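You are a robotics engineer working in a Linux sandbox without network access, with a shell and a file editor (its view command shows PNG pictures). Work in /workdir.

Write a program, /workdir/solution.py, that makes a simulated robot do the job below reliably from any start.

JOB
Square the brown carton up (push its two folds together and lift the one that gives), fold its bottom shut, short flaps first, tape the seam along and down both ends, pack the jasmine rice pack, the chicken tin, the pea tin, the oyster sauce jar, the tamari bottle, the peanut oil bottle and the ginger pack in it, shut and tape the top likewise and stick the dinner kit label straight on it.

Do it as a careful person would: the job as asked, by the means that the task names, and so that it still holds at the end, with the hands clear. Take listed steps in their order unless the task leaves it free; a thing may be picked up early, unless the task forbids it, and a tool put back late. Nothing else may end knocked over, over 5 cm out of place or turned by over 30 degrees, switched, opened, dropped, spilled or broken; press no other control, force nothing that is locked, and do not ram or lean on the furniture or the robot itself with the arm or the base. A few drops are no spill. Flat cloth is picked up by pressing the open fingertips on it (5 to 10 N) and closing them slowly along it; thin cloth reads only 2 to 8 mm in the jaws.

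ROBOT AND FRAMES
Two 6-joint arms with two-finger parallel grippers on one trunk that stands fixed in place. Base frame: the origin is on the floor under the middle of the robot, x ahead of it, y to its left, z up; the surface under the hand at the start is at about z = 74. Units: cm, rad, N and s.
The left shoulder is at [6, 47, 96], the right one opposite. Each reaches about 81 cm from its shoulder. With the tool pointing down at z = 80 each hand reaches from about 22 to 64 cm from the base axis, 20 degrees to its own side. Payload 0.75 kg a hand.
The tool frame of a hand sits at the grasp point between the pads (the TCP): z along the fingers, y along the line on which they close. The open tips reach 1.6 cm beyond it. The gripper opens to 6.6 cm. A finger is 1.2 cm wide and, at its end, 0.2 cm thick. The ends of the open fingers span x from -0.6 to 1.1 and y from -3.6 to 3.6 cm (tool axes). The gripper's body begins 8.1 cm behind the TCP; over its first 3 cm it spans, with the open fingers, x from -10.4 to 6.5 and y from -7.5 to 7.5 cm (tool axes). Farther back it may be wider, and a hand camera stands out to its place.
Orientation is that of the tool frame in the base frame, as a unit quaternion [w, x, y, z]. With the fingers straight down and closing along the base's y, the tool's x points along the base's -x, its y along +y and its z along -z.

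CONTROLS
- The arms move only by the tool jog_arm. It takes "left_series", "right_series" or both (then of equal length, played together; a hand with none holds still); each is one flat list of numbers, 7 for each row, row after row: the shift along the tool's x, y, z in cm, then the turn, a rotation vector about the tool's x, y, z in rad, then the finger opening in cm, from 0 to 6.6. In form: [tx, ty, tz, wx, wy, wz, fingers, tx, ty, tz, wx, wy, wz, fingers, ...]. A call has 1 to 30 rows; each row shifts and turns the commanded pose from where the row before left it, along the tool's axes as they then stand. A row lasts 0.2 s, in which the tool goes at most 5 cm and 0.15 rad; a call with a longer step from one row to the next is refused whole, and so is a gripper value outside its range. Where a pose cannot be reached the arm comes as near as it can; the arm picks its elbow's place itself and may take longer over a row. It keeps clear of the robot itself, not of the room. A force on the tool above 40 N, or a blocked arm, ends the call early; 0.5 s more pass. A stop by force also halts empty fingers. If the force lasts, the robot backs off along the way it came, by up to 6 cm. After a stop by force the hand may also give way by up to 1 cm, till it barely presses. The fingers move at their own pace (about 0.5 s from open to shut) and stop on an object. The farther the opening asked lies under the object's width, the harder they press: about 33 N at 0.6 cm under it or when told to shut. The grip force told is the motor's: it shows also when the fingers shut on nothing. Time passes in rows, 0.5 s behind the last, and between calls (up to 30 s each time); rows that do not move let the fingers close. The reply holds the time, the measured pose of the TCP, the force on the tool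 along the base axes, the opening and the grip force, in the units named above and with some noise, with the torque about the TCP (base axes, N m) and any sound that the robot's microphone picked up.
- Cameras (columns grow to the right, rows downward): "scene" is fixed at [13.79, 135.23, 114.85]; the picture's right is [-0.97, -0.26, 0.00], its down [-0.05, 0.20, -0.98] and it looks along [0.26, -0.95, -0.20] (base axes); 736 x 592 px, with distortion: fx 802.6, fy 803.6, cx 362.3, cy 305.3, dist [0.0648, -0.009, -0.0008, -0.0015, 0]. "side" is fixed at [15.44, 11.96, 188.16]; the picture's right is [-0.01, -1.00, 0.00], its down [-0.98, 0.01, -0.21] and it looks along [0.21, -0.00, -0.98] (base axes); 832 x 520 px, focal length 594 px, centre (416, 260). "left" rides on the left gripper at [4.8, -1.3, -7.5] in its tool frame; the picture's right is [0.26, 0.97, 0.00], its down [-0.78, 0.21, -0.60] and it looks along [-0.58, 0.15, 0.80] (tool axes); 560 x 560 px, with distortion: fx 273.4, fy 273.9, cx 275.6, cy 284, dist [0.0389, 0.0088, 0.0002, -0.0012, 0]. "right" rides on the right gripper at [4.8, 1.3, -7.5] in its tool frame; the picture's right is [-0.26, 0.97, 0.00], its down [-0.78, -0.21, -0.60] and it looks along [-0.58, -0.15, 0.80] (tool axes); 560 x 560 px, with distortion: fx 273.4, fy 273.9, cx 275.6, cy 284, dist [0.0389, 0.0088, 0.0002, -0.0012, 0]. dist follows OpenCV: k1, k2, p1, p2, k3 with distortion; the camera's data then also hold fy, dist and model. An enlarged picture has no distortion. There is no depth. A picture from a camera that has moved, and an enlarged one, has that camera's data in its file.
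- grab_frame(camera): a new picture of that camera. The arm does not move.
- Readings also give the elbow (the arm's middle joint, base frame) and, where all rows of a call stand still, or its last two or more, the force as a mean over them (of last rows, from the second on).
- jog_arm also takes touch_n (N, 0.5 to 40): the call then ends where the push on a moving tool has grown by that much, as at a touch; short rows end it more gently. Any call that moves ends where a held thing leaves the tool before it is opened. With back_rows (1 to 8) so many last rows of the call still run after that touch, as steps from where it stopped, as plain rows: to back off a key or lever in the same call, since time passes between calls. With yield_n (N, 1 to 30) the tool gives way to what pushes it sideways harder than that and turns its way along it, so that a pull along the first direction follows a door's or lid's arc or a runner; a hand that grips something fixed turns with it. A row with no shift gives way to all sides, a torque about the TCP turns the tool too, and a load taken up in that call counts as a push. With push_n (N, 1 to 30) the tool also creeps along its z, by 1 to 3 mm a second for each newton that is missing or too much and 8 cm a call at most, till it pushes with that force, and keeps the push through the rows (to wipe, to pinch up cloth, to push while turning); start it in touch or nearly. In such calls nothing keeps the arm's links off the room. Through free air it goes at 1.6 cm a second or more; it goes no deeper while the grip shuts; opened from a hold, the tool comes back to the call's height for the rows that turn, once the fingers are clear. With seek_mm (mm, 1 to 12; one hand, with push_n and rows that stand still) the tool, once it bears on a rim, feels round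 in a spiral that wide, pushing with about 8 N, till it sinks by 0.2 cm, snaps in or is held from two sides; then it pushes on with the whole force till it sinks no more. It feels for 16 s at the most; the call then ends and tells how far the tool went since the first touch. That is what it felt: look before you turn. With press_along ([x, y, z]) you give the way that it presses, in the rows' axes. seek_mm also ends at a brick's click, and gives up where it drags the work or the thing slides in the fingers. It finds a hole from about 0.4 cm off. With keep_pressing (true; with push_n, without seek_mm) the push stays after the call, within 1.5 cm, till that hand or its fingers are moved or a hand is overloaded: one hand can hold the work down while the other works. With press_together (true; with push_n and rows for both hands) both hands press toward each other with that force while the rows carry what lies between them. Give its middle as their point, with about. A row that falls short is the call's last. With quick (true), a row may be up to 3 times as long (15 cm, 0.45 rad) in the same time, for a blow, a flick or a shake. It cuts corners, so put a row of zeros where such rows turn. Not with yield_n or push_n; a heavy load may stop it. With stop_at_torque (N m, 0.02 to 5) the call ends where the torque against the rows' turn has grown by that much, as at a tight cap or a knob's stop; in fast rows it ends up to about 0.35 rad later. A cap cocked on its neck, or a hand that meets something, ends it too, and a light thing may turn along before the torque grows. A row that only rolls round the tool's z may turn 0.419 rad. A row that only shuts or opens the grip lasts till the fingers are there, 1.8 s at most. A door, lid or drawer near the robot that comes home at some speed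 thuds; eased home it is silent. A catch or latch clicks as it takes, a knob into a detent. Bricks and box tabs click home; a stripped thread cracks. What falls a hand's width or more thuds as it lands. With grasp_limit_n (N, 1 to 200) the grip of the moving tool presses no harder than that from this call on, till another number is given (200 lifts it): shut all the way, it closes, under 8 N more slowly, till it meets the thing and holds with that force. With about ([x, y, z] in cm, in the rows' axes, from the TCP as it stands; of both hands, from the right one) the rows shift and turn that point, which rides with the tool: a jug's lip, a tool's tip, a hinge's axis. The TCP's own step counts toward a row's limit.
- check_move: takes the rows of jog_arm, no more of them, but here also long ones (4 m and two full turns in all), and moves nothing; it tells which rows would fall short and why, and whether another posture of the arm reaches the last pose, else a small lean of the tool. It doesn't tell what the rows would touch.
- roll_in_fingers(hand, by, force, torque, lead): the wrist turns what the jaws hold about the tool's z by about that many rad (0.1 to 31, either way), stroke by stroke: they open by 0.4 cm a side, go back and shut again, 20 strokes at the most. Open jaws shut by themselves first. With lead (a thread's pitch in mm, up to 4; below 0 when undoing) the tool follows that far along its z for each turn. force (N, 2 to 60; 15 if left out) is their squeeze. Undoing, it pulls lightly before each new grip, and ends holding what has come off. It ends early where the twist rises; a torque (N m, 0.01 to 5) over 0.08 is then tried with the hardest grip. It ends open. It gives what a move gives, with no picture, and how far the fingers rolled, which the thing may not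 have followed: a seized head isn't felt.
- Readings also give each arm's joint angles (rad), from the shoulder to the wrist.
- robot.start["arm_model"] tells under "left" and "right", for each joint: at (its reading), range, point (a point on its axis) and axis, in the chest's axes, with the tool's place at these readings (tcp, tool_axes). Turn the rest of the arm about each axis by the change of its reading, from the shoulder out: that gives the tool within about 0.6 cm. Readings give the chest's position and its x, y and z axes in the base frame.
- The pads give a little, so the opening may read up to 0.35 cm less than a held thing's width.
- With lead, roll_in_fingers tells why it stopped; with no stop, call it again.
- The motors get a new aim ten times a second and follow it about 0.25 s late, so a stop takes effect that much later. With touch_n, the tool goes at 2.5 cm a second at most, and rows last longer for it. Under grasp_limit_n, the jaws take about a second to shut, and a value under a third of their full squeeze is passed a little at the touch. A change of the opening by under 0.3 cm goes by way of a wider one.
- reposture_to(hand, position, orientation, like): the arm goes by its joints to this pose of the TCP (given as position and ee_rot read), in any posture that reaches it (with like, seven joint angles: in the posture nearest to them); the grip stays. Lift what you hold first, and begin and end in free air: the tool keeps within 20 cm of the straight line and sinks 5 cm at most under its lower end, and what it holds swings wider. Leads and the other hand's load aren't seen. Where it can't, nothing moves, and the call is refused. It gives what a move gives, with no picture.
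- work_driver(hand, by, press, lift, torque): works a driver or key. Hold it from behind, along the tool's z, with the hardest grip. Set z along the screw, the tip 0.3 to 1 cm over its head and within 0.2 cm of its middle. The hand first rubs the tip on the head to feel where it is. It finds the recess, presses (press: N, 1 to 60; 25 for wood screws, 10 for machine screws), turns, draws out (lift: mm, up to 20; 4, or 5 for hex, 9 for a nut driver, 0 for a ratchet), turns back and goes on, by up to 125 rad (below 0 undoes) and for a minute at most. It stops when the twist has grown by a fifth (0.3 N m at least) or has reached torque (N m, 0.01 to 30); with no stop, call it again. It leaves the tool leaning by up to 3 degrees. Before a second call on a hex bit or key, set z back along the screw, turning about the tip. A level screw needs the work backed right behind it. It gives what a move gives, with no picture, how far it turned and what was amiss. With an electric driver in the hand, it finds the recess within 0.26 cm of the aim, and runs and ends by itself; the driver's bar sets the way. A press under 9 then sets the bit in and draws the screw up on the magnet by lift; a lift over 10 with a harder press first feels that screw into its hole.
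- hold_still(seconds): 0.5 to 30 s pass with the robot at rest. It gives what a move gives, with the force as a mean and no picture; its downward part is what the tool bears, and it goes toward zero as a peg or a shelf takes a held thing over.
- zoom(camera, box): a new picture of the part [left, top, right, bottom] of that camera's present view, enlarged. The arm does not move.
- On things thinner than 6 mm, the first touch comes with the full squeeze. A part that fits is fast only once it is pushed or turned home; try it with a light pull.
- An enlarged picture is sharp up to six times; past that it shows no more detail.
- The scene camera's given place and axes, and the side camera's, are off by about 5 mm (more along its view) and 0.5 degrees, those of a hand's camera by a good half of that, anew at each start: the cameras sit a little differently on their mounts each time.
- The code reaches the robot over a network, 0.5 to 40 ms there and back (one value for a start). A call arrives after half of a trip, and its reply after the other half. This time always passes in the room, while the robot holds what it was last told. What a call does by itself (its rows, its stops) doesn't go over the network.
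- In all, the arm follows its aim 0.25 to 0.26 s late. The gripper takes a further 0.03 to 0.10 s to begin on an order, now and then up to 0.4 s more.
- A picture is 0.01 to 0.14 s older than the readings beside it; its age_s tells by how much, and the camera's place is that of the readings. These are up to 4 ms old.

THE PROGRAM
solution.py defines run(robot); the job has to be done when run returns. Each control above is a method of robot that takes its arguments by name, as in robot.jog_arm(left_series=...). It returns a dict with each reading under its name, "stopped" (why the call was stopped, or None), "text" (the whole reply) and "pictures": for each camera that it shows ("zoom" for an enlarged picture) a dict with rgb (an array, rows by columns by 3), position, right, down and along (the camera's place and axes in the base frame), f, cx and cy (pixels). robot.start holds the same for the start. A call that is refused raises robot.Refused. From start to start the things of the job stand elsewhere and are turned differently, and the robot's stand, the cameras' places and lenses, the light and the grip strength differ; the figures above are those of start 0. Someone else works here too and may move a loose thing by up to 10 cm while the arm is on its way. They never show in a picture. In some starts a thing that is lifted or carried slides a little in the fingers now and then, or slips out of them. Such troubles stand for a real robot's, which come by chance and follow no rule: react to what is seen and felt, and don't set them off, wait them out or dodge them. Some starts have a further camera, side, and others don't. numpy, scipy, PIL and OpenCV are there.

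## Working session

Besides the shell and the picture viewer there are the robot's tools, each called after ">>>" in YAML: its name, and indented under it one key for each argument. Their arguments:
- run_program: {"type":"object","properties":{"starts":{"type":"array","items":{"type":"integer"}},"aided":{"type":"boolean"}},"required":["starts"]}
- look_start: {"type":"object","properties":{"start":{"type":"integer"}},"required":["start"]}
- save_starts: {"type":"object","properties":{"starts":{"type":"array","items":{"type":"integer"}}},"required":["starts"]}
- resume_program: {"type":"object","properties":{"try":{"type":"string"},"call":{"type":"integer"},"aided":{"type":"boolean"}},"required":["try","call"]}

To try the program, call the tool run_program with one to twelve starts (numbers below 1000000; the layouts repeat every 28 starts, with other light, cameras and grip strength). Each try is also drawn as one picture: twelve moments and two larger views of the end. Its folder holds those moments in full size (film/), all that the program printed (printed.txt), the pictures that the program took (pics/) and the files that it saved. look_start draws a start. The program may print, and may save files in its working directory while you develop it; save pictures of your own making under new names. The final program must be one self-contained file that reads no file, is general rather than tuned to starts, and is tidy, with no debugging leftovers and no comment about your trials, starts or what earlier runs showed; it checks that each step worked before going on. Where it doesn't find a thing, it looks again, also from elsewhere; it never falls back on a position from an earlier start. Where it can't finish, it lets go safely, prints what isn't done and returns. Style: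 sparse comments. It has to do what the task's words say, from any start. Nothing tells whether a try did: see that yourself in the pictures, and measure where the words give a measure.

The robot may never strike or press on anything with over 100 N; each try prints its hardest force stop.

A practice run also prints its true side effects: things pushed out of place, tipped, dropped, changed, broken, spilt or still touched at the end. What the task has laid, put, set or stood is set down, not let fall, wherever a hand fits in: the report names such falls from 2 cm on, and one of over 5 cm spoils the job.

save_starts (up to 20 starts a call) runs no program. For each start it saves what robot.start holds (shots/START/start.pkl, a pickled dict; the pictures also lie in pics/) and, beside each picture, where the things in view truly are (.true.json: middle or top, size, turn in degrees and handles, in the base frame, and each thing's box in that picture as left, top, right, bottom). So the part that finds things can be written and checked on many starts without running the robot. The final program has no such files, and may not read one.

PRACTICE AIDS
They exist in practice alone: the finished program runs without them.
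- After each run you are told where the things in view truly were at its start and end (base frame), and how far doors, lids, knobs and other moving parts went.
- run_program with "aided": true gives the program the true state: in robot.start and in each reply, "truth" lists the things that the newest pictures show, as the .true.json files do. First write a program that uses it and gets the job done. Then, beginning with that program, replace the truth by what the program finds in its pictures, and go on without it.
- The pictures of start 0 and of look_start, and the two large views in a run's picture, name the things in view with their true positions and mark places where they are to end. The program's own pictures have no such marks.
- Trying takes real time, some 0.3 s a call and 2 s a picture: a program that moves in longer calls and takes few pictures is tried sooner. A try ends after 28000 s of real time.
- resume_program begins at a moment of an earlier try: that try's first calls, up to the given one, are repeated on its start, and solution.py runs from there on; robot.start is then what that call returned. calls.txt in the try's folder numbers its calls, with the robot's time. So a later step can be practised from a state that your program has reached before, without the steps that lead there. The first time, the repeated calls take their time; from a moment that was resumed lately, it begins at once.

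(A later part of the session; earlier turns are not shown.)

```bash
cd /workdir; cat src/h_tape.py; cat src/i_run.py; cat dev/hook.py; cat build.py
```

```text
# ---- Tape and label ----

GUN_GRASP = pose((-4.5, -1.7, 3), aim(-Z, X))
ROLLER = shift(14.1, -5, 2.9)


def approach(cell, arm, thing, way):
    """Brings a hand to the head of a way that depends on a thing's frame, and sees that the thing is still there."""
    for _ in range(4):
        arm.grip = OPEN
        arm.reach(*way(thing.frame))
        if cell.sight(thing, arm) < 2:
            arm.reach(*way(thing.frame))
            return way(thing.frame)
    raise Trouble(f'the {thing.name} does not stay in its place')


def gun_way(frame):
    """The way down to the gun's handle, and on until the gun is on its edge, where its weight cannot twist it."""
    edge = frame @ shift(14.1, -6.25, 0.3)
    yaw = min(0, bearing(edge[:3, 3] - SHOULDER['right']) - bearing(frame[:3, 0]) - 25)
    down = [frame @ shift(x, -z / 6, z) @ GUN_GRASP @ turn(X, 11) for x, z in ((4, 20), (0, 5), (0, 0))]
    return down + [edge @ shift(0, 0, 30 * max(0, t - 0.75)) @ turn(Z, yaw * t * t) @ turn(X, 90 * t) @ shift(0, 1.25, 0)
                   @ turn(Z, -40 * t * t) @ shift(-14.1, 5, -0.3) @ GUN_GRASP for t in np.linspace(0.125, 1, 8)]


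def gauge_gun(cell):
    """Measures how the gun sits in the fingers."""
    def hold(v):
        return shift(0, 0, 0.7) @ nudge(v) @ shift(0, 0, -0.7) @ inv(GUN_GRASP)

    arm = cell.right
    picture = cell.picture(arm)
    picture.clear[2:-2, 2:-2] = 1
    values, support, _ = max((fit([picture], lambda v: gun_shape(arm.at @ hold(v)), (0, 0, 0, 0, swing, 0), (0.6, 0.1, 0.5, 1.5, 6, 3),
                                  (20, 10, 5, 2)) for swing in range(-30, 7, 6)), key=lambda result: result[1])
    require(support > 0.3, 'the tape gun sits badly in the fingers')
    arm.hold = hold(values)
    arm.point = (arm.hold @ ROLLER)[:3, 3]


def take_gun(cell):
    arm, gun = cell.right, cell.gun
    way = approach(cell, arm, gun, gun_way)
    cell.gun_rest = gun.frame if cell.gun_rest is None or apart(cell.gun_rest, gun.frame)[0] > 4 else cell.gun_rest
    arm.grip = 4.5
    arm.move(*way[1:3], speed=12)
    arm.correct()
    arm.clasp(2.2, gun.name)
    gun.frame = arm.goal @ inv(GUN_GRASP)
    arm.carry(gun, 1.5)
    arm.move(*way[3:], speed=8)
    arm.weight = 3


def return_gun(cell):
    arm = cell.right
    way = gun_way(cell.gun_rest)[::-1]
    arm.move(shift(0, 0, cell.carton.top[2, 3] - TABLE) @ way[0], way[0])
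    arm.weight = 1.5
    arm.move(*way[1:-3], speed=8)
    arm.carry()
    cell.gun.frame = cell.gun_rest
    arm.grip = 4.5
    arm.move(way[-3], speed=1)
    arm.move(*way[-2:])


def tape(cell):
    """Rolls the tape up the far wall, along the seam and down the near wall, while the left hand steadies the carton."""
    def roller(x, z, angle):
        return top @ pose((x, 0, z), np.column_stack([-Z, X, -Y])) @ turn(Z, angle) @ inv(right.hold @ ROLLER)

    def roll(push, *steps, speed=4):
        right.move(*[roller(*step) for step in steps], speed=speed, push=top[:3, :3] @ push)

    left, right = cell.arms
    cell.measure(right, 3, 1)
    top = cell.carton.top
    take_gun(cell)
    right.slide(0, 0, top[2, 3] - TABLE - 2)
    roll(0 * X, (12, 4, -10), speed=15)
    gauge_gun(cell)
    roll(0 * X, (14.2, 3, -30), (14.2, -4.5, -30), speed=8)
    roll(0 * X, (12.6, -4.5, -30))
    roll(-5 * X, (12, -4.5, -32))
    roll(-5 * X, (12, -2.5, -32))
    roll(-5 * X, (12, -0.8, -32))
    roll(-1 * X, (12.5, -0.4, -30))
    roll(0 * X, (12.5, 2.6, -25), (10.3, 2.6, 0))
    right.correct()
    roll(-7 * Z, (10.3, 1.5, 0))
    roll(-7 * Z, (5, 1.5, 0))
    roll(-7 * Z, (0, 1.5, 0))
    left.move(shift(0, 0, 3) @ left.goal, shift(0, 14, 5) @ left.goal)
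    roll(-7 * Z, (-5, 1.5, 5))
    steady = top @ tip((3, 5.5, 0.4), lean(45, 0.5 * X - Y), Y - 0.5 * X)
    left.reach(shift(2, 5, 3) @ steady, steady)
    left.move(shift(0, 0, 3) @ steady, steady, speed=7)
    left.move(steady, push=-8 * Z)
    roll(-7 * Z, (-10.5, 1.5, 5))
    roll(1.5 * X - 2 * Z, (-12.3, 1.1, 10))
    roll(0 * X, (-13.5, 0.8, 10), (-14, 0, 60), (-13, -1.2, 60))
    roll(6 * X, (-12.4, -1.5, 62))
    roll(6 * X, (-12.4, -3.5, 62))
    roll(6 * X, (-12.4, -6, 62))
    roll(0 * X, (-14, -6, 55), (-16, -6, 30), (-17, -6, 15), (-18, 3, 15), speed=6)
    right.slide(2, -18, 6)
    return_gun(cell)
    left.move(shift(0, 0, 3) @ left.goal, shift(0, 10, 6) @ left.goal)
    left.park()
    cell.measure(right, 2, 1)
    tape_gaps(cell)


def tape_gaps(cell):
    """The share of the seam and of each end that shows no tape."""
    top, gaps = cell.carton.top, []
    strips = [[(x, 0, 0.3) for x in range(-10, 11)]] + [[(11.5 * s, 0, -z) for z in np.arange(0.8, 5, 0.5)] for s in (1, -1)]
    for strip, arm, facing in zip(strips, (cell.right, cell.right, cell.left), (Z, top[:3, 0], -top[:3, 0])):
        lines = [apply(top, np.array(strip) + y * Y) for y in (-1.2, 1.2, -4.5, 4.5)]
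        picture = cell.look(arm, np.vstack(lines), (24, 32), facing=facing)
        depth = [picture.hsv(picture.pick(picture.rgb, picture.project(line)))[:, 1] for line in lines]
        gaps.append(np.mean(depth[:2], 0) - np.mean(depth[2:], 0))
    return gaps


def peel_label(cell):
    def way(frame):
        ways = [[frame @ tip((x - 5.7, 0, z + 7.5), lean(tilt, X), camera) for x, z in steps]
                for tilt in (50, 44, 56, 38) for camera in (Y, -Y)]
        return max(ways, key=lambda way: min(0.1, arm.entry(way)[0]))

    arm = cell.right
    steps = ((-4, 9), (-3, 3), (-2.2, -0.3), (2.3, -0.7), (2.1, 1), (0, 5), (-6, 14))
    poses = approach(cell, arm, cell.feeder, way)
    arm.grip = 3.6
    arm.move(*poses[1:3])
    arm.correct()
    arm.move(poses[3], speed=4)
    arm.move(poses[4], speed=3)
    arm.fingers(0)
    arm.move(*poses[5:], speed=5)


def label(cell):
    def laying(*steps):
        return [middle @ tip((x, 0, z), lean(55, X), camera) for x, z in steps]

    def pressing(x, z):
        return middle @ tip((x, 0, z), lean(40, 0.5 * X - Y), -X)

    left, right = cell.left, cell.right
    middle = cell.carton.top @ shift(0, -4, 0.1)
    left.park()
    peel_label(cell)
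    camera = Y * np.sign(right.goal[1, 0])
    right.slide(0, 0, 5)
    right.reach(*laying((-5, 15), (-2, 6.5), (-4, 0.6), (-11, 5)))
    right.move(*laying((-2, 8.5)))
    right.move(*laying((-1.7, 6.5), (-3.2, 4), (-3.8, 1.5)), speed=4)
    left.grip = 0
    left.reach(shift(0, 4, 0) @ pressing(3, 7), pressing(3, -0.8))
    left.move(pressing(3, 3), pressing(3, -0.8), speed=6)
    right.move(*laying((-3.9, 0.6)), speed=3)
    right.grip = 1.2
    right.move(*laying((-3.6, 1)), speed=2)
    right.move(*laying((-8, 1), (-11, 5)), speed=3)
    right.park()
    left.move(pressing(3, 2), speed=6)
    for x in (0, -2.5, -5, 5):
        left.move(pressing(x, 2), pressing(x, -0.8), speed=6)
        left.move(pressing(x, 2), speed=6)
    left.park()
# ---- The job ----

def steps(cell):
    yield 'find everything', survey
    yield 'make room', make_room
    yield 'lay the carton ready', slide_to_bed
    yield 'open the carton', open_up
    yield 'stand it up', stand_up
    yield 'square it', square
    yield 'fold the bottom', shut_bottom
    yield 'tape the bottom', tape
    yield 'turn the carton over', turn_over
    yield 'spread the top flaps', spread_flaps
    for thing in cell.groceries:
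        yield f'pack the {thing.name}', lambda cell, thing=thing: pack(cell, thing)
    yield 'fold the top', shut_top
    yield 'tape the top', tape
    yield 'stick the label on', label


def let_go(cell):
    """Puts back what the hands hold and takes them clear."""
    for arm in cell.arms[::-1]:
        if arm.held is cell.gun:
            arm.slide(0, 0, 8, speed=8)
            return_gun(cell)
        elif arm.held in cell.groceries:
            arm.move(arm.within_reach(shift(0, 0, max(0, 97 - arm.goal[2, 3])) @ arm.goal), speed=10)
            place(arm, arm.source, 5)
        elif clearance(arm.parts(arm.q), cell.loose()) < 2:
            arm.carry()
            arm.fingers(arm.gap + 1)
            arm.move(arm.within_reach(shift(0, 0, 4) @ arm.goal @ shift(0, 0, -5)), speed=8)
        arm.park()


def attempt(cell, step):
    for remaining in range(3, -1, -1):
        try:
            return step(cell)
        except (Trouble, cell.robot.Refused) as trouble:
            print(trouble)
            if not remaining or step in (stand_up, square, shut_bottom, tape, turn_over, spread_flaps, shut_top, label):
                raise
            let_go(cell)


def run(robot):
    cell = Cell(robot)
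    for name, step in steps(cell):
        step(cell)


# ======== development harness ========
import pickle, os, sys, time, traceback
np.set_printoptions(precision=1, suppress=True, linewidth=250)
_LOG = open('log.txt', 'w'); _CALLS = open('moves.txt', 'w')
def log(*a): print(*a, file=_LOG, flush=True); print(*a, file=_CALLS, flush=True)
def fmt(v): return '(' + ','.join('%.1f' % x for x in v) + ')'
class _Robot:
    def __init__(s, robot): s.r = robot; s.start = robot.start; s.Refused = robot.Refused; s.n = 0; s.truth = {}; s.now = {}; s.last = robot.start; s.see(robot.start)
    def see(s, r): s.now = {t['name']: t for t in r.get('truth') or []}; s.truth.update(s.now)
    def __getattr__(s, name):
        def call(**k):
            s.n += 1; r = getattr(s.r, name)(**k); s.see(r)
            if name in ('jog_arm', 'hold_still'): s.last = r
            if r['stopped']: log('   !!', s.n, r['stopped'])
            extra = {a: b for a, b in r.items() if a not in ('stopped', 'text', 'time', 'chest position', 'chest axes', 'pictures', 'truth', 'taken', 'stops so far') and 'stopped' not in a and not a.startswith(('left_', 'right_'))}
            extra = {a: b for a, b in extra.items() if 'joints allow' not in a}
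            if extra and name != 'zoom': (log if set(extra) - {'heard'} or 'thud' in str(extra) else lambda *a: print(*a, file=_CALLS))('   --', s.n, extra)
            return r
        return call
def _where(): return ' '.join(f'{f.name}:{f.lineno}' for f in traceback.extract_stack()[:-2] if f.filename == __file__ and f.lineno > _FIRST and f.lineno < _LAST and f.name not in ('run', '<lambda>', 'attempt'))
def _state():
    o = []
    for n, t in R.now.items():
        if 'now' in t and 'carton' in n: o.append('S=%.0f' % (180 - t['now'] if 'back' in n else t['now']) if 'wall' in n else ''.join(w[0] for w in n.split()[2:4]) + '=%.0f' % t['now'] if abs(t['now']) > 1.5 else '')
    t = R.now.get('brown carton')
    return ' '.join(sorted(set(o))) + (f" C{fmt(t['centre'])} y{t['yaw']:g} t{t['tilt']:g}" if t else '')
def _wrap(owner, name):
    def deco(f):
        old = getattr(owner, name) if owner else globals()[name]
        new = lambda *a, **k: f(old, *a, **k)
        setattr(owner, name, new) if owner else globals().__setitem__(name, new)
    return deco
@_wrap(Hands, 'play')
def _(old, c, tracks, *a, **k):
    try: return old(c, tracks, *a, **k)
    finally:
        print(R.n, R.last['time'], _where(), *[f"| {a.side[0]} {fmt(a.at[:3,3])} e{fmt(a.lag)} F{np.round(R.last[a.side+'_contact_force']).astype(int).tolist()} g{a.gap}{_feel(a)}" for a in tracks], _state(), file=_CALLS, flush=True)
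        for a, t in tracks.items():
            if np.abs(t[-1] - a.reading).max() > 1.5 and not R.last['stopped']: log('   branch', R.n, t[-1], a.reading)
class _P(pickle.Pickler):
    def persistent_id(s, o): return o.__name__ if isinstance(o, type) and globals().get(o.__name__) is o else 'R' if o is R else None
class _U(pickle.Unpickler):
    def persistent_load(s, n): return globals()[n]
def _dump(name, o): _P(open(name + '.pk', 'wb')).dump(o)
def _pstate(p): return {**vars(p), 'rgb': cv2.imencode('.jpg', p.rgb[..., ::-1], [1, 97])[1], 'clear': cv2.imencode('.png', p.clear)[1]}
def _pset(p, d): vars(p).update(d, rgb=np.ascontiguousarray(cv2.imdecode(d['rgb'], 1)[..., ::-1]), clear=cv2.imdecode(d['clear'], 0))
Picture.__getstate__, Picture.__setstate__ = _pstate, _pset
_SEEN = []; _FITS = []; _ALL = []
@_wrap(Cell, 'picture')
def _(old, c, *a, **k):
    p = old(c, *a, **k); p.n = R.n; p.truth = dict(R.now); p.where = _where(); _SEEN[:] = [p]; _dump(f'p{R.n:04d}', p); return p
@_wrap(None, 'fit')
def _(old, *a, **k):
    r = old(*a, **k); _FITS[:] = [r]; _ALL.append(r); return r
_Q = [0]
@_wrap(None, 'refine')
def _(old, *a, **k):
    r = old(*a, **k); _Q[0] = r[1]; return r
def _draw(name, parts):
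    p = _SEEN[0]; im = p.rgb[..., ::-1].copy()
    for u in Outline(p, parts, 2).pixels: cv2.circle(im, tuple(np.rint(u).astype(int).tolist()), 1, (0, 255, 0), -1)
    cv2.putText(im, f'{START} {R.n} {name}', (5, 25), 0, .8, (0, 255, 255), 2); cv2.imwrite(f'v_{R.n:04d}_{name}.jpg', im)
def _off(th):
    n = {'tape gun': 'red tape gun', 'label feeder': 'dinner kit label'}.get(th.name, th.name); t = R.truth.get(n)
    if not t or th.frame is None: return f'{th.name[:4]} ?'
    c = th.frame @ shift(0, 0, 0 if 'label' in n else 2.9 if 'gun' in n else th.height / 2)
    return f"{th.name[:4]}{fmt(c[:2,3]-t['centre'][:2])}" + ('' if th.round else '%.0f' % wrap(bearing(th.frame[:3, 0]) - t['yaw'] - 90 * ('label' in n), 180)) + (f" TILT{t['tilt']}" if t['tilt'] > 3 else '')
def _coff(c):
    t = R.now.get('brown carton')
    return f"at{fmt(c.carton.frame[:2,3])} y{c.carton.yaw:.0f} S{c.carton.corner:.0f} {c.carton.upper.round().astype(int).tolist()} " + (f"err{fmt(c.carton.wall(LEFT)[:3,3]-t['centre'])}{wrap(c.carton.yaw-t['yaw'],180):.0f}" if t else '')
@_wrap(Cell, 'measure')
def _(old, c, *a, **k):
    try: return old(c, *a, **k)
    finally: log('  measure', R.n, 'sup %.2f/%d' % _FITS[0][1:] if _FITS else '', _coff(c), '|', _state().split(' C(')[0]); _SEEN and _draw('carton', c.carton.parts())
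@_wrap(Cell, 'sight')
def _(old, c, th, *a, **k):
    r = old(c, th, *a, **k); (log if r > 1 else lambda *a: print(*a, file=_CALLS))('  sight', R.n, 'q%.2f moved %.1f' % (_Q[0], r), _off(th)); _draw(th.name[:4].strip(), th.parts()); return r
@_wrap(Cell, 'calibrate')
def _(old, c):
    try: return old(c)
    finally: log('  calibrate sup %.2f' % _FITS[0][1], fmt(c.left.errors[:6]), fmt(c.right.errors[:6]), c.carton and _coff(c))
@_wrap(None, 'gauge_gun')
def _(old, c, *a, **k):
    try: return old(c, *a, **k)
    finally:
        t = R.now.get('red tape gun'); G = c.right.at @ c.right.hold; _draw('gun', gun_shape(G))
        H = c.right.hold @ GUN_GRASP; log('  gun', R.n, fmt(H[:3, 3]), fmt(np.degrees(rotvec(H[:3, :3]))), 'sup %.2f' % max(f[1] for f in _ALL[-7:]), t and (fmt(apply(inv(G), t['centre']) - (0, 0, 2.9)), fmt(apply(inv(G), t['handles'][0]) - (-9.35, -1.7, 2.9))))
@_wrap(None, 'place')
def _(old, *a, **k):
    th = next(x for x in a if isinstance(x, Arm)).held; r = old(*a, **k); log('  placed', R.n, fmt(th.frame[:2, 3]), _off(th)); return r
@_wrap(None, 'let_go')
def _(old, c, *a, **k):
    e = sys.exc_info()[1]; e and log('  RETRY', R.n, str(e)[:90], [(x.name, x.lineno) for x in traceback.extract_tb(e.__traceback__) if _FIRST < x.lineno < _LAST][1:]); e and snap('retry', (42, 10, 85), 35); return old(c, *a, **k)
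@_wrap(None, 'tape_gaps')
def _(old, c, *a, **k):
    r = old(c, *a, **k); log('  tape', *[''.join(str(int(np.clip(x * 30, 0, 9))) for x in g) for g in r], c.heard.count('rip')); c.heard = ''; return r
def _roller(a):
    t, b = R.now.get('red tape gun'), R.now.get('brown carton'); G = a.at @ a.hold; c = a.hands.carton
    if not t or not b: return ''
    u, v = unit(apply(G, (0, 0, 2.9)) - apply(G, (-9.35, -1.7, 2.9))), unit(np.array(t['centre']) - t['handles'][0]); Q = rot(np.cross(u, v)) @ G[:3, :3]
    yaw = c.yaw + wrap(b['yaw'] - c.yaw, 180); side = np.sign(apply(inv(c.frame), b['centre'])[1]); T = spot(*b['centre'], yaw) @ shift(-8 * side * cos(c.corner), -8.16 * side, 5.6)
    return 'T' + fmt(apply(inv(T), t['centre'] + Q @ (14.1, -5, 0))) + 't%d' % t['tilt']
def _feel(a):
    c = a.hands
    return (' R' + fmt(apply(inv(c.carton.top), (a.at @ a.hold @ ROLLER)[:3, 3])) + _roller(a) if a.held is c.gun else '') + _feel2(a)
def _feel2(a):
    if not a.push.any(): return ''
    J = jacobian(a.side, a.reading); n = unit(a.push); j = (J.T @ np.r_[n, np.cross(a.at[:3, :3] @ a.point, n)] / 100 * GIVE / DRAG)
    d = (a.q - a.offset(a.q) - a.reading + a.trim + 0 * DRAG * a.drag) / DRAG
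    return ' P%.0f%+.1f' % (norm(a.push), j @ d / (j @ j))
def snap(name, at=None, size=22, cam='scene'):
    p = R.r.start['pictures'].get(cam) or _CAMS[cam]; d = np.array(at) - p['position']; z = d @ p['along']; u = p['cx'] + p['f'] * (d @ p['right']) / z; v = p['cy'] + p['f'] * (d @ p['down']) / z; s = p['f'] * size / z; H, W = p['rgb'].shape[:2]
    im = R.zoom(camera=cam, box=[max(0, u - s), max(0, v - s * H / W), min(W, u + s), min(H, v + s * H / W)])['pictures']['zoom']['rgb'][..., ::-1].copy()
    cv2.putText(im, f'{START} {R.n} {name}', (5, 25), 0, .8, (0, 255, 255), 2); cv2.imwrite(f'v_{R.n:04d}_{name}.jpg', im)
START = int(os.getcwd().split('start')[-1]) if 'start' in os.getcwd() else -1
def run(robot):
    global R, _CAMS
    R = _Robot(robot); first = 0; t0 = time.time(); _CAMS = robot.start.get('pictures')
    if robot.start['time'] > 0: first, R.n, R.truth, _CAMS, cell = _U(open(f'/workdir/runs/{RESUME[START]}.pk', 'rb')).load()
    else: cell = Cell(R)
    for o, fresh in zip([cell, *cell.arms], (lambda c: [c, *c.arms])(Cell(R))): vars(o).update({k: v for k, v in vars(fresh).items() if k not in vars(o)})
    for k, (name, step) in list(enumerate(steps(cell)))[first:STOP]:
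        try: attempt(cell, step)
        except Exception as e:
            log('FAIL', k, name, repr(e), [(x.name, x.lineno) for x in traceback.extract_tb(e.__traceback__) if x.lineno < _LAST][-5:]); snap('fail', (42, 0, 85), 35); return
        cell.wait(.5); _dump(f'm{k+1}', (k + 1, R.n, R.truth, _CAMS, cell)); log(f'# m{k+1} call {R.n} t {R.last["time"]:.0f} real {time.time()-t0:.0f} {name}')
        if k == 0:
            log('  front', cell.front, 'edge', cell.edge, *map(_off, cell.things))
            pickle.dump({'edge': cell.edge, 'front': cell.front, **{t.name: t.frame for t in cell.things}}, open(f'/workdir/data/lay{START%28}.pkl', 'wb'))
    cell.look(cell.left, apply(cell.carton.top, [(x, y, 0) for x in (-11, 11) for y in (-8, 8)])); _draw('end', cell.carton.parts()[:1]); cell.left.park(); log('DONE')
"""python3 build.py [final | STOP [try/mark ...]]"""
import glob,sys
def source(): return '\n\n'.join(open(f).read().rstrip('\n')+'\n' for f in sorted(glob.glob('/workdir/src/?_*.py')))
if __name__=='__main__':
    s=source(); open('/workdir/dev/prog.py','w').write(s); a=sys.argv[1:] or ['99']
    if a[0]!='final':
        first=s[:s.index('# ---- Looking')].count('\n'); R={int(m.split('start')[1].split('/')[0]):m for m in a[1:]}
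        s+=f'\n_FIRST, _LAST, STOP, RESUME = {first}, {s.count(chr(10))+1}, {a[0]}, {R}\n'+open('/workdir/dev/hook.py').read()+open('/workdir/dev/extra.py').read()
    compile(s,'s','exec'); open('/workdir/solution.py','w').write(s)
```

```bash
cd /workdir; cat src/a_kin.py src/c_motion.py
```

```text
"""Sets up a carton, packs a dinner kit in it, tapes it shut and labels it."""
import itertools

import cv2
import numpy as np
from scipy.optimize import least_squares
from scipy.spatial.transform import Rotation

X, Y, Z = np.eye(3)
TABLE = 74.0
OPEN = 6.6
SIDES = ('left', 'right')


class Trouble(Exception):
    pass


def require(condition, complaint):
    if not condition:
        raise Trouble(complaint)


# ---- Geometry ----

def vec(*values):
    return np.array(values, float)


def norm(v):
    return np.linalg.norm(v, axis=-1)


def unit(v):
    v = np.asarray(v, float)
    return v / (norm(v)[..., None] + 1e-12)


def sin(degrees):
    return np.sin(np.radians(degrees))


def cos(degrees):
    return np.cos(np.radians(degrees))


def wrap(angle, period=2 * np.pi):
    return (angle + period / 2) % period - period / 2


def heading(degrees):
    return vec(cos(degrees), sin(degrees), 0)


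def bearing(v):
    return np.degrees(np.arctan2(v[1], v[0]))


def rot(v):
    return cv2.Rodrigues(np.array(v, float))[0]


def rotvec(R):
    return Rotation.from_matrix(R).as_rotvec()


def pose(p, R=np.eye(3)):
    T = np.eye(4)
    T[:3, :3], T[:3, 3] = R, p
    return T


def shift(x, y, z):
    return pose((x, y, z))


def turn(axis, degrees):
    return pose(0, rot(unit(axis) * np.radians(degrees)))


def spot(x, y, z, yaw):
    return shift(x, y, z) @ turn(Z, yaw)


def inv(T):
    return pose(-T[:3, :3].T @ T[:3, 3], T[:3, :3].T)


def apply(T, points):
    return np.asarray(points, float) @ T[:3, :3].T + T[:3, 3]


def blend(A, B, t):
    return pose(A[:3, 3] + t * (B[:3, 3] - A[:3, 3]), A[:3, :3] @ rot(t * rotvec(A[:3, :3].T @ B[:3, :3])))


def apart(A, B):
    """The distance and the angle between two poses."""
    return norm(A[:3, 3] - B[:3, 3]), np.arccos(np.clip(((A[:3, :3] * B[:3, :3]).sum() - 1) / 2, -1, 1))


def aim(z, x):
    z = unit(z)
    x = unit(x - z * np.dot(x, z))
    return np.column_stack([x, np.cross(z, x), z])


def lean(degrees, toward):
    return unit(toward) * sin(degrees) - Z * cos(degrees)


def tip(point, along, camera):
    """The tool pose with the fingertips at a point and the hand's camera on a given side."""
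    return pose(point, aim(along, camera)) @ shift(-0.25, 0, -1.6)


# ---- Kinematics ----

SHOULDER = {'left': vec(6, 47, 96), 'right': vec(6, -47, 96)}
UPPER, KINK, FORE, HAND = 30.58, 0.196, 30.0, 19.98
LOW = vec(-3.05, -1.81, 0.45, -3.05, -1.83, -3.05)
HIGH = vec(3.05, 1.22, 2.8, 3.05, 2.19, 3.05)


def chain(side, q):
    """The tool pose, and a point on each joint's axis with its direction."""
    R0 = rot(Z * q[0])
    elbow = SHOULDER[side] + R0 @ rot(Y * (q[1] + KINK))[:, 2] * UPPER
    R2 = R0 @ rot(Y * (q[1] + q[2]))
    wrist = elbow + R2[:, 2] * FORE
    R3 = R2 @ rot(Z * q[3])
    R = R3 @ rot(Y * q[4]) @ rot(Z * q[5])
    points = np.array([SHOULDER[side], SHOULDER[side], elbow, wrist, wrist, wrist])
    axes = np.array([Z, R0[:, 1], R0[:, 1], R2[:, 2], R3[:, 1], R[:, 2]])
    return pose(wrist + R[:, 2] * HAND, R), points, axes


def jacobian(side, q):
    T, points, axes = chain(side, q)
    return np.vstack([np.cross(axes, T[:3, 3] - points).T, axes.T])


def stretch(side, T):
    return norm(T[:3, 3] - T[:3, 2] * HAND - SHOULDER[side])


def postures(side, T):
    """Both wrist postures for a tool pose; none when it is out of reach."""
    w = T[:3, 3] - T[:3, 2] * HAND - SHOULDER[side]
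    d = norm(w)
    if not 12 < d < UPPER + FORE - 0.3:
        return []
    bend = np.arccos((d * d - UPPER ** 2 - FORE ** 2) / (2 * UPPER * FORE))
    q0 = np.arctan2(w[1], w[0])
    q1 = np.arccos(w[2] / d) - np.arctan2(FORE * np.sin(bend), UPPER + FORE * np.cos(bend)) - KINK
    q2 = bend + KINK
    W = (rot(Z * q0) @ rot(Y * (q1 + q2))).T @ T[:3, :3]
    q3, q4, q5 = np.arctan2(W[1, 2], W[0, 2]), np.arccos(np.clip(W[2, 2], -1, 1)), np.arctan2(W[2, 1], -W[2, 0])
    return [vec(q0, q1, q2, q3, q4, q5), vec(q0, q1, q2, wrap(q3 + np.pi), -q4, wrap(q5 + np.pi))]


def weight_torques(side, q):
    T, points, axes = chain(side, q)
    masses = ((0.8, 0.35 * points[1] + 0.65 * points[2], 2), (0.75, 0.4 * points[2] + 0.6 * points[3], 3),
              (1.0, points[3] + 9 * T[:3, 2], 6))
    torque = np.zeros(6)
    for mass, centre, n in masses:
        arm = centre - points[:n]
        torque[:n] += 0.0981 * mass * (arm[:, 0] * axes[:n, 1] - arm[:, 1] * axes[:n, 0])
    return torque


def ease(q):
    return min((q - LOW).min(), (HIGH - q).min())
# ---- Motion ----

# How far each joint yields to the arm's weight, to its friction and to a load.
DROOP = vec(0, 2.7, 2, 5, 4, 0) / 1000
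DRAG = vec(4, 16, 10, 5, 6, 5) / 1000
GIVE = vec(5, 8, 6, 40, 40, 55) / 1000
RAISE = vec(0, -1, 0, 0, 0, 0)


class Arm:
    def __init__(self, hands, side):
        self.hands, self.side, self.sign = hands, side, 1 if side == 'left' else -1
        self.errors, self.grip = np.zeros(18), OPEN
        self.carry()
        self.read(hands.robot.start)
        self.resync()
        self.home = self.solve(tip((34, 42 * self.sign, 106), lean(15, X), -X))

    def read(self, reply):
        s = -self.sign
        self.reading = np.delete(reply[self.side + '_joint angles'], 2) * (s, 1, 1, s, 1, s)
        self.gap = reply[self.side + '_finger_gap']

    def carry(self, thing=None, weight=0.0):
        self.held, self.weight, self.point = thing, weight, 1.6 * Z
        self.width, self.source = (self.gap, self.goal) if thing else (0, None)
        self.hold = inv(self.goal) @ thing.frame if thing else np.eye(4)
        self.load = [part.moved(inv(self.goal)) for part in thing.parts()] if thing else []

    def offset(self, q, errors=None):
        """How far the joints truly are from their readings."""
        errors = self.errors if errors is None else errors
        return np.radians(errors[:6] + errors[6:12] * weight_torques(self.side, q))

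    def support(self, q):
        """What the command needs on top of a posture to bear the arm and its load, and to push with its point."""
        R, up = chain(self.side, q)[0][:3, :3], Z * self.weight
        torque = np.cross(R @ self.point, self.force) + (np.cross(R @ self.load[0].frame[:3, 3], up) if self.load else 0)
        return GIVE * (jacobian(self.side, q).T @ np.r_[up + self.force, torque]) / 100 - DROOP * weight_torques(self.side, q)

    def resync(self):
        self.force, self.push = np.zeros((2, 3))
        self.sent = chain(self.side, self.reading + self.support(self.reading))[0]
        self.q = self.reading + self.offset(self.reading)
        self.drag, self.trim = np.zeros((2, 6))

    @property
    def goal(self):
        return chain(self.side, self.q)[0]

    @property
    def at(self):
        return chain(self.side, self.reading + self.offset(self.reading))[0]

    @property
    def lag(self):
        return self.at[:3, 3] - self.goal[:3, 3]

    def parts(self, q):
        T = chain(self.side, q)[0]
        return arm_parts(self.side, q, max(self.gap, self.grip)) + [part.moved(T) for part in self.load]

    def solve(self, T, like=np.zeros(6)):
        options = [q for q in postures(self.side, T) if ease(q - self.offset(q)) > 0]
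        require(options, f'the {self.side} hand cannot reach {T[:3, 3].round()}')
        return min(options, key=lambda q: np.abs(q - like).sum())

    def within_reach(self, T):
        outward = unit((apply(T, -HAND * Z) - SHOULDER[self.side]) * (1, 1, 0))
        return pose(-1.2 * max(0, stretch(self.side, T) - 59) * outward) @ T

    def room(self, way, q):
        """How near the joints come to their ends along a list of poses, begun in a posture."""
        least = ease(q - self.offset(q))
        for A, B in zip(way, way[1:]):
            count = int(max(np.array(apart(A, B)) / (4, 0.2))) + 1
            for t in np.arange(1, count + 1) / count:
                before, q = q, min(postures(self.side, blend(A, B, t)), key=lambda p: np.abs(p - q).sum(), default=None)
                if q is None or np.abs(q - before).max() > 0.8:
                    return -1
                least = min(least, ease(q - self.offset(q)))
        return least

    def entry(self, way):
        """The room along a list of poses and the posture to begin it in."""
        rated = [(self.room(way, q), q) for q in postures(self.side, way[0])]
        return max(rated, key=lambda r: min(r[0], 0.3) - np.abs(r[1] - self.q).sum() / 100, default=(-1, None))

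    def row(self, q, remaining):
        self.force = self.force + (self.push - self.force) / (remaining if self.push.any() else min(2, remaining))
        self.drag = np.clip(self.drag + (q - self.q) / 0.008, -1, 1)
        self.trim = self.trim * np.exp(-norm(q - self.q) / 0.5)
        self.q = q
        step = inv(self.sent) @ chain(self.side, q - self.offset(q) + self.support(q) + DRAG * self.drag + self.trim)[0]
        slide, spin = step[:3, 3], rotvec(step[:3, :3])
        slide, spin = slide / max(1, norm(slide) / 4.99), spin / max(1, norm(spin) / 0.149)
        self.sent = self.sent @ pose(slide, rot(spin))
        return [float(v) for v in (*slide, *spin, self.grip)]

    def move(self, *way, speed=18.0, push=0 * Z):
        self.hands.move({self: way}, speed, lambda s: push)

    def slide(self, *offset, **options):
        self.move(shift(*offset) @ self.goal, **options)

    def back(self, distance, **options):
        self.move(self.goal @ shift(0, 0, -distance), **options)

    def fingers(self, gap):
        self.grip = min(gap, OPEN)
        self.hands.play({self: [self.q]})

    def clasp(self, width, name):
        self.fingers(0)
        require(max(0.1, width - 0.7) < self.gap < width + 0.6, f'the fingers missed the {name}')

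    def correct(self):
        """Takes the present lag out of the moves that follow."""
        self.trim = np.clip(self.trim + 0.9 * (self.q - self.reading - self.offset(self.reading)), -0.04, 0.04)

    def track(self, corners):
        """The rows of a way by the joints."""
        rows = []
        for a, b in zip(corners, corners[1:]):
            way = [chain(self.side, q)[0] for q in np.linspace(a, b, 9)]
            count = max(np.abs(b - a).max() / 0.2, 8 * (np.array([apart(*pair) for pair in zip(way, way[1:])]) / (4.2, 0.13)).max())
            rows += list(np.linspace(a, b, int(count) + 2)[1:])
        return rows

    def detours(self, end):
        middle = (self.q + end) / 2
        yield []
        for height in (0.12, 0.25, 0.45):
            yield [middle + height * RAISE]
            yield [self.q + height * RAISE, end + height * RAISE]
        for height in (0, 0.2, 0.4):
            yield [self.q + height * RAISE, self.home, end + height * RAISE]
        rng = np.random.default_rng(0)
        for _ in range(150):
            yield [q + RAISE * rng.uniform(0, 0.3) + rng.normal(0, spread, 6) * (0.5, 0.3, 0.5, 1, 1, 1)
                   for q, spread in ((self.q, 0.15), (middle, 0.6), (end, 0.15))]

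    def travel(self, end):
        """Goes to a posture round what is in the way; the berth narrows only toward the two ends."""
        obstacles = self.hands.obstacles(self)
        first, last = (clearances(self.parts(q), obstacles) for q in (self.q, end))
        widest = np.where(np.minimum(first, last) < -1, np.minimum(first, last), 3)
        best, chosen = -1.5, None
        for vias in self.detours(end):
            if any(ease(q) < min(0.1, ease(self.q), ease(end)) for q in vias):
                continue
            track = self.track([self.q, *vias, end])
            spare = 0
            for k, q in enumerate(track):
                berth = np.minimum(widest, np.minimum(first + 0.7 * k, last + 0.7 * (len(track) - k - 2)))
                spare = min(spare, (clearances(self.parts(q), obstacles) - berth).min())
                if spare <= best:
                    break
            else:
                best, chosen = spare, track
                if best > -0.1:
                    break
        require(chosen, f'the {self.side} hand finds no free way')
        self.push = 0 * Z
        self.hands.play({self: chosen})

    def reach(self, *way):
        """Travels to the first of some poses, in a posture from which the rest can be followed."""
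        room, q = self.entry(way)
        require(room > 0, f'the {self.side} hand cannot work at {way[-1][:3, 3].round()}')
        self.travel(q)

    def park(self):
        self.grip = self.grip if self.held else OPEN
        if np.abs(self.q - self.home).max() > 0.01:
            self.travel(self.home)


class Hands:
    def __init__(self, robot):
        self.robot, self.heard = robot, ''
        self.left, self.right = self.arms = [Arm(self, side) for side in SIDES]

    def other(self, arm):
        return self.arms[arm is self.left]

    def obstacles(self, arm):
        return FURNITURE + self.other(arm).parts(self.other(arm).q)

    def note(self, reply):
        self.heard += str(reply.get('heard', ''))
        for arm in self.arms:
            arm.read(reply)
        return reply['stopped'] or next((key for key in reply if 'out of reach' in key), None)

    def wait(self, seconds):
        self.note(self.robot.hold_still(seconds=seconds))

    def play(self, tracks):
        """Sends joint tracks of equal length."""
        count = len(next(iter(tracks.values())))
        for first in range(0, count, 30):
            rows = range(first, min(first + 30, count))
            series = {arm.side + '_series': [v for k in rows for v in arm.row(track[k], count - k)] for arm, track in tracks.items()}
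            stop = self.note(self.robot.jog_arm(**series))
            for arm in tracks:
                if stop:
                    arm.resync()
                elif np.abs(arm.q - arm.reading).max() > 1.5:
                    arm.q = arm.solve(arm.goal, arm.reading)
                if arm.held and arm.gap < arm.width / 3:
                    arm.held.frame, stop = arm.source @ arm.hold, 'something slipped out of the fingers'
                    arm.carry()
                elif arm.held:
                    arm.held.frame = arm.goal @ arm.hold
            require(not stop, stop)

    def move(self, ways, speed=18.0, push=None):
        """Moves one hand or both straight through their lists of poses, leg for leg, while a push builds up or fades."""
        for arm in ways:
            arm.push = push(arm.sign) if push else 0 * Z
        legs = max(len(way) for way in ways.values())
        ways = {arm: [arm.goal, *way] + [way[-1]] * (legs - len(way)) for arm, way in ways.items()}
        pace = vec(0.2 * speed, min(0.12, 0.02 * speed))
        clock = np.cumsum([0] + [1e-3 + max((apart(*way[k:k + 2]) / pace).max() for way in ways.values()) for k in range(legs)])
        rows = int(max(clock[-1], *[norm(arm.push - arm.force) / 4 for arm in ways])) + 1
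        moments = np.interp(np.linspace(0, clock[-1], rows + 1)[1:], clock, np.arange(legs + 1)) - 1e-9
        tracks = {arm: [arm.q] for arm in ways}
        for (arm, way), s in itertools.product(ways.items(), moments):
            tracks[arm].append(arm.solve(blend(way[int(s)], way[int(s) + 1], s % 1), tracks[arm][-1]))
            require(np.abs(tracks[arm][-1] - tracks[arm][-2]).max() < 2, f'the {arm.side} wrist is at its end')
        self.play({arm: track[1:] for arm, track in tracks.items()})

    def both(self, way, speed=18.0, push=None):
        """Moves each hand through the poses that a function gives for its side, 1 or -1."""
        self.move({arm: way(arm.sign) for arm in self.arms}, speed, push)
```

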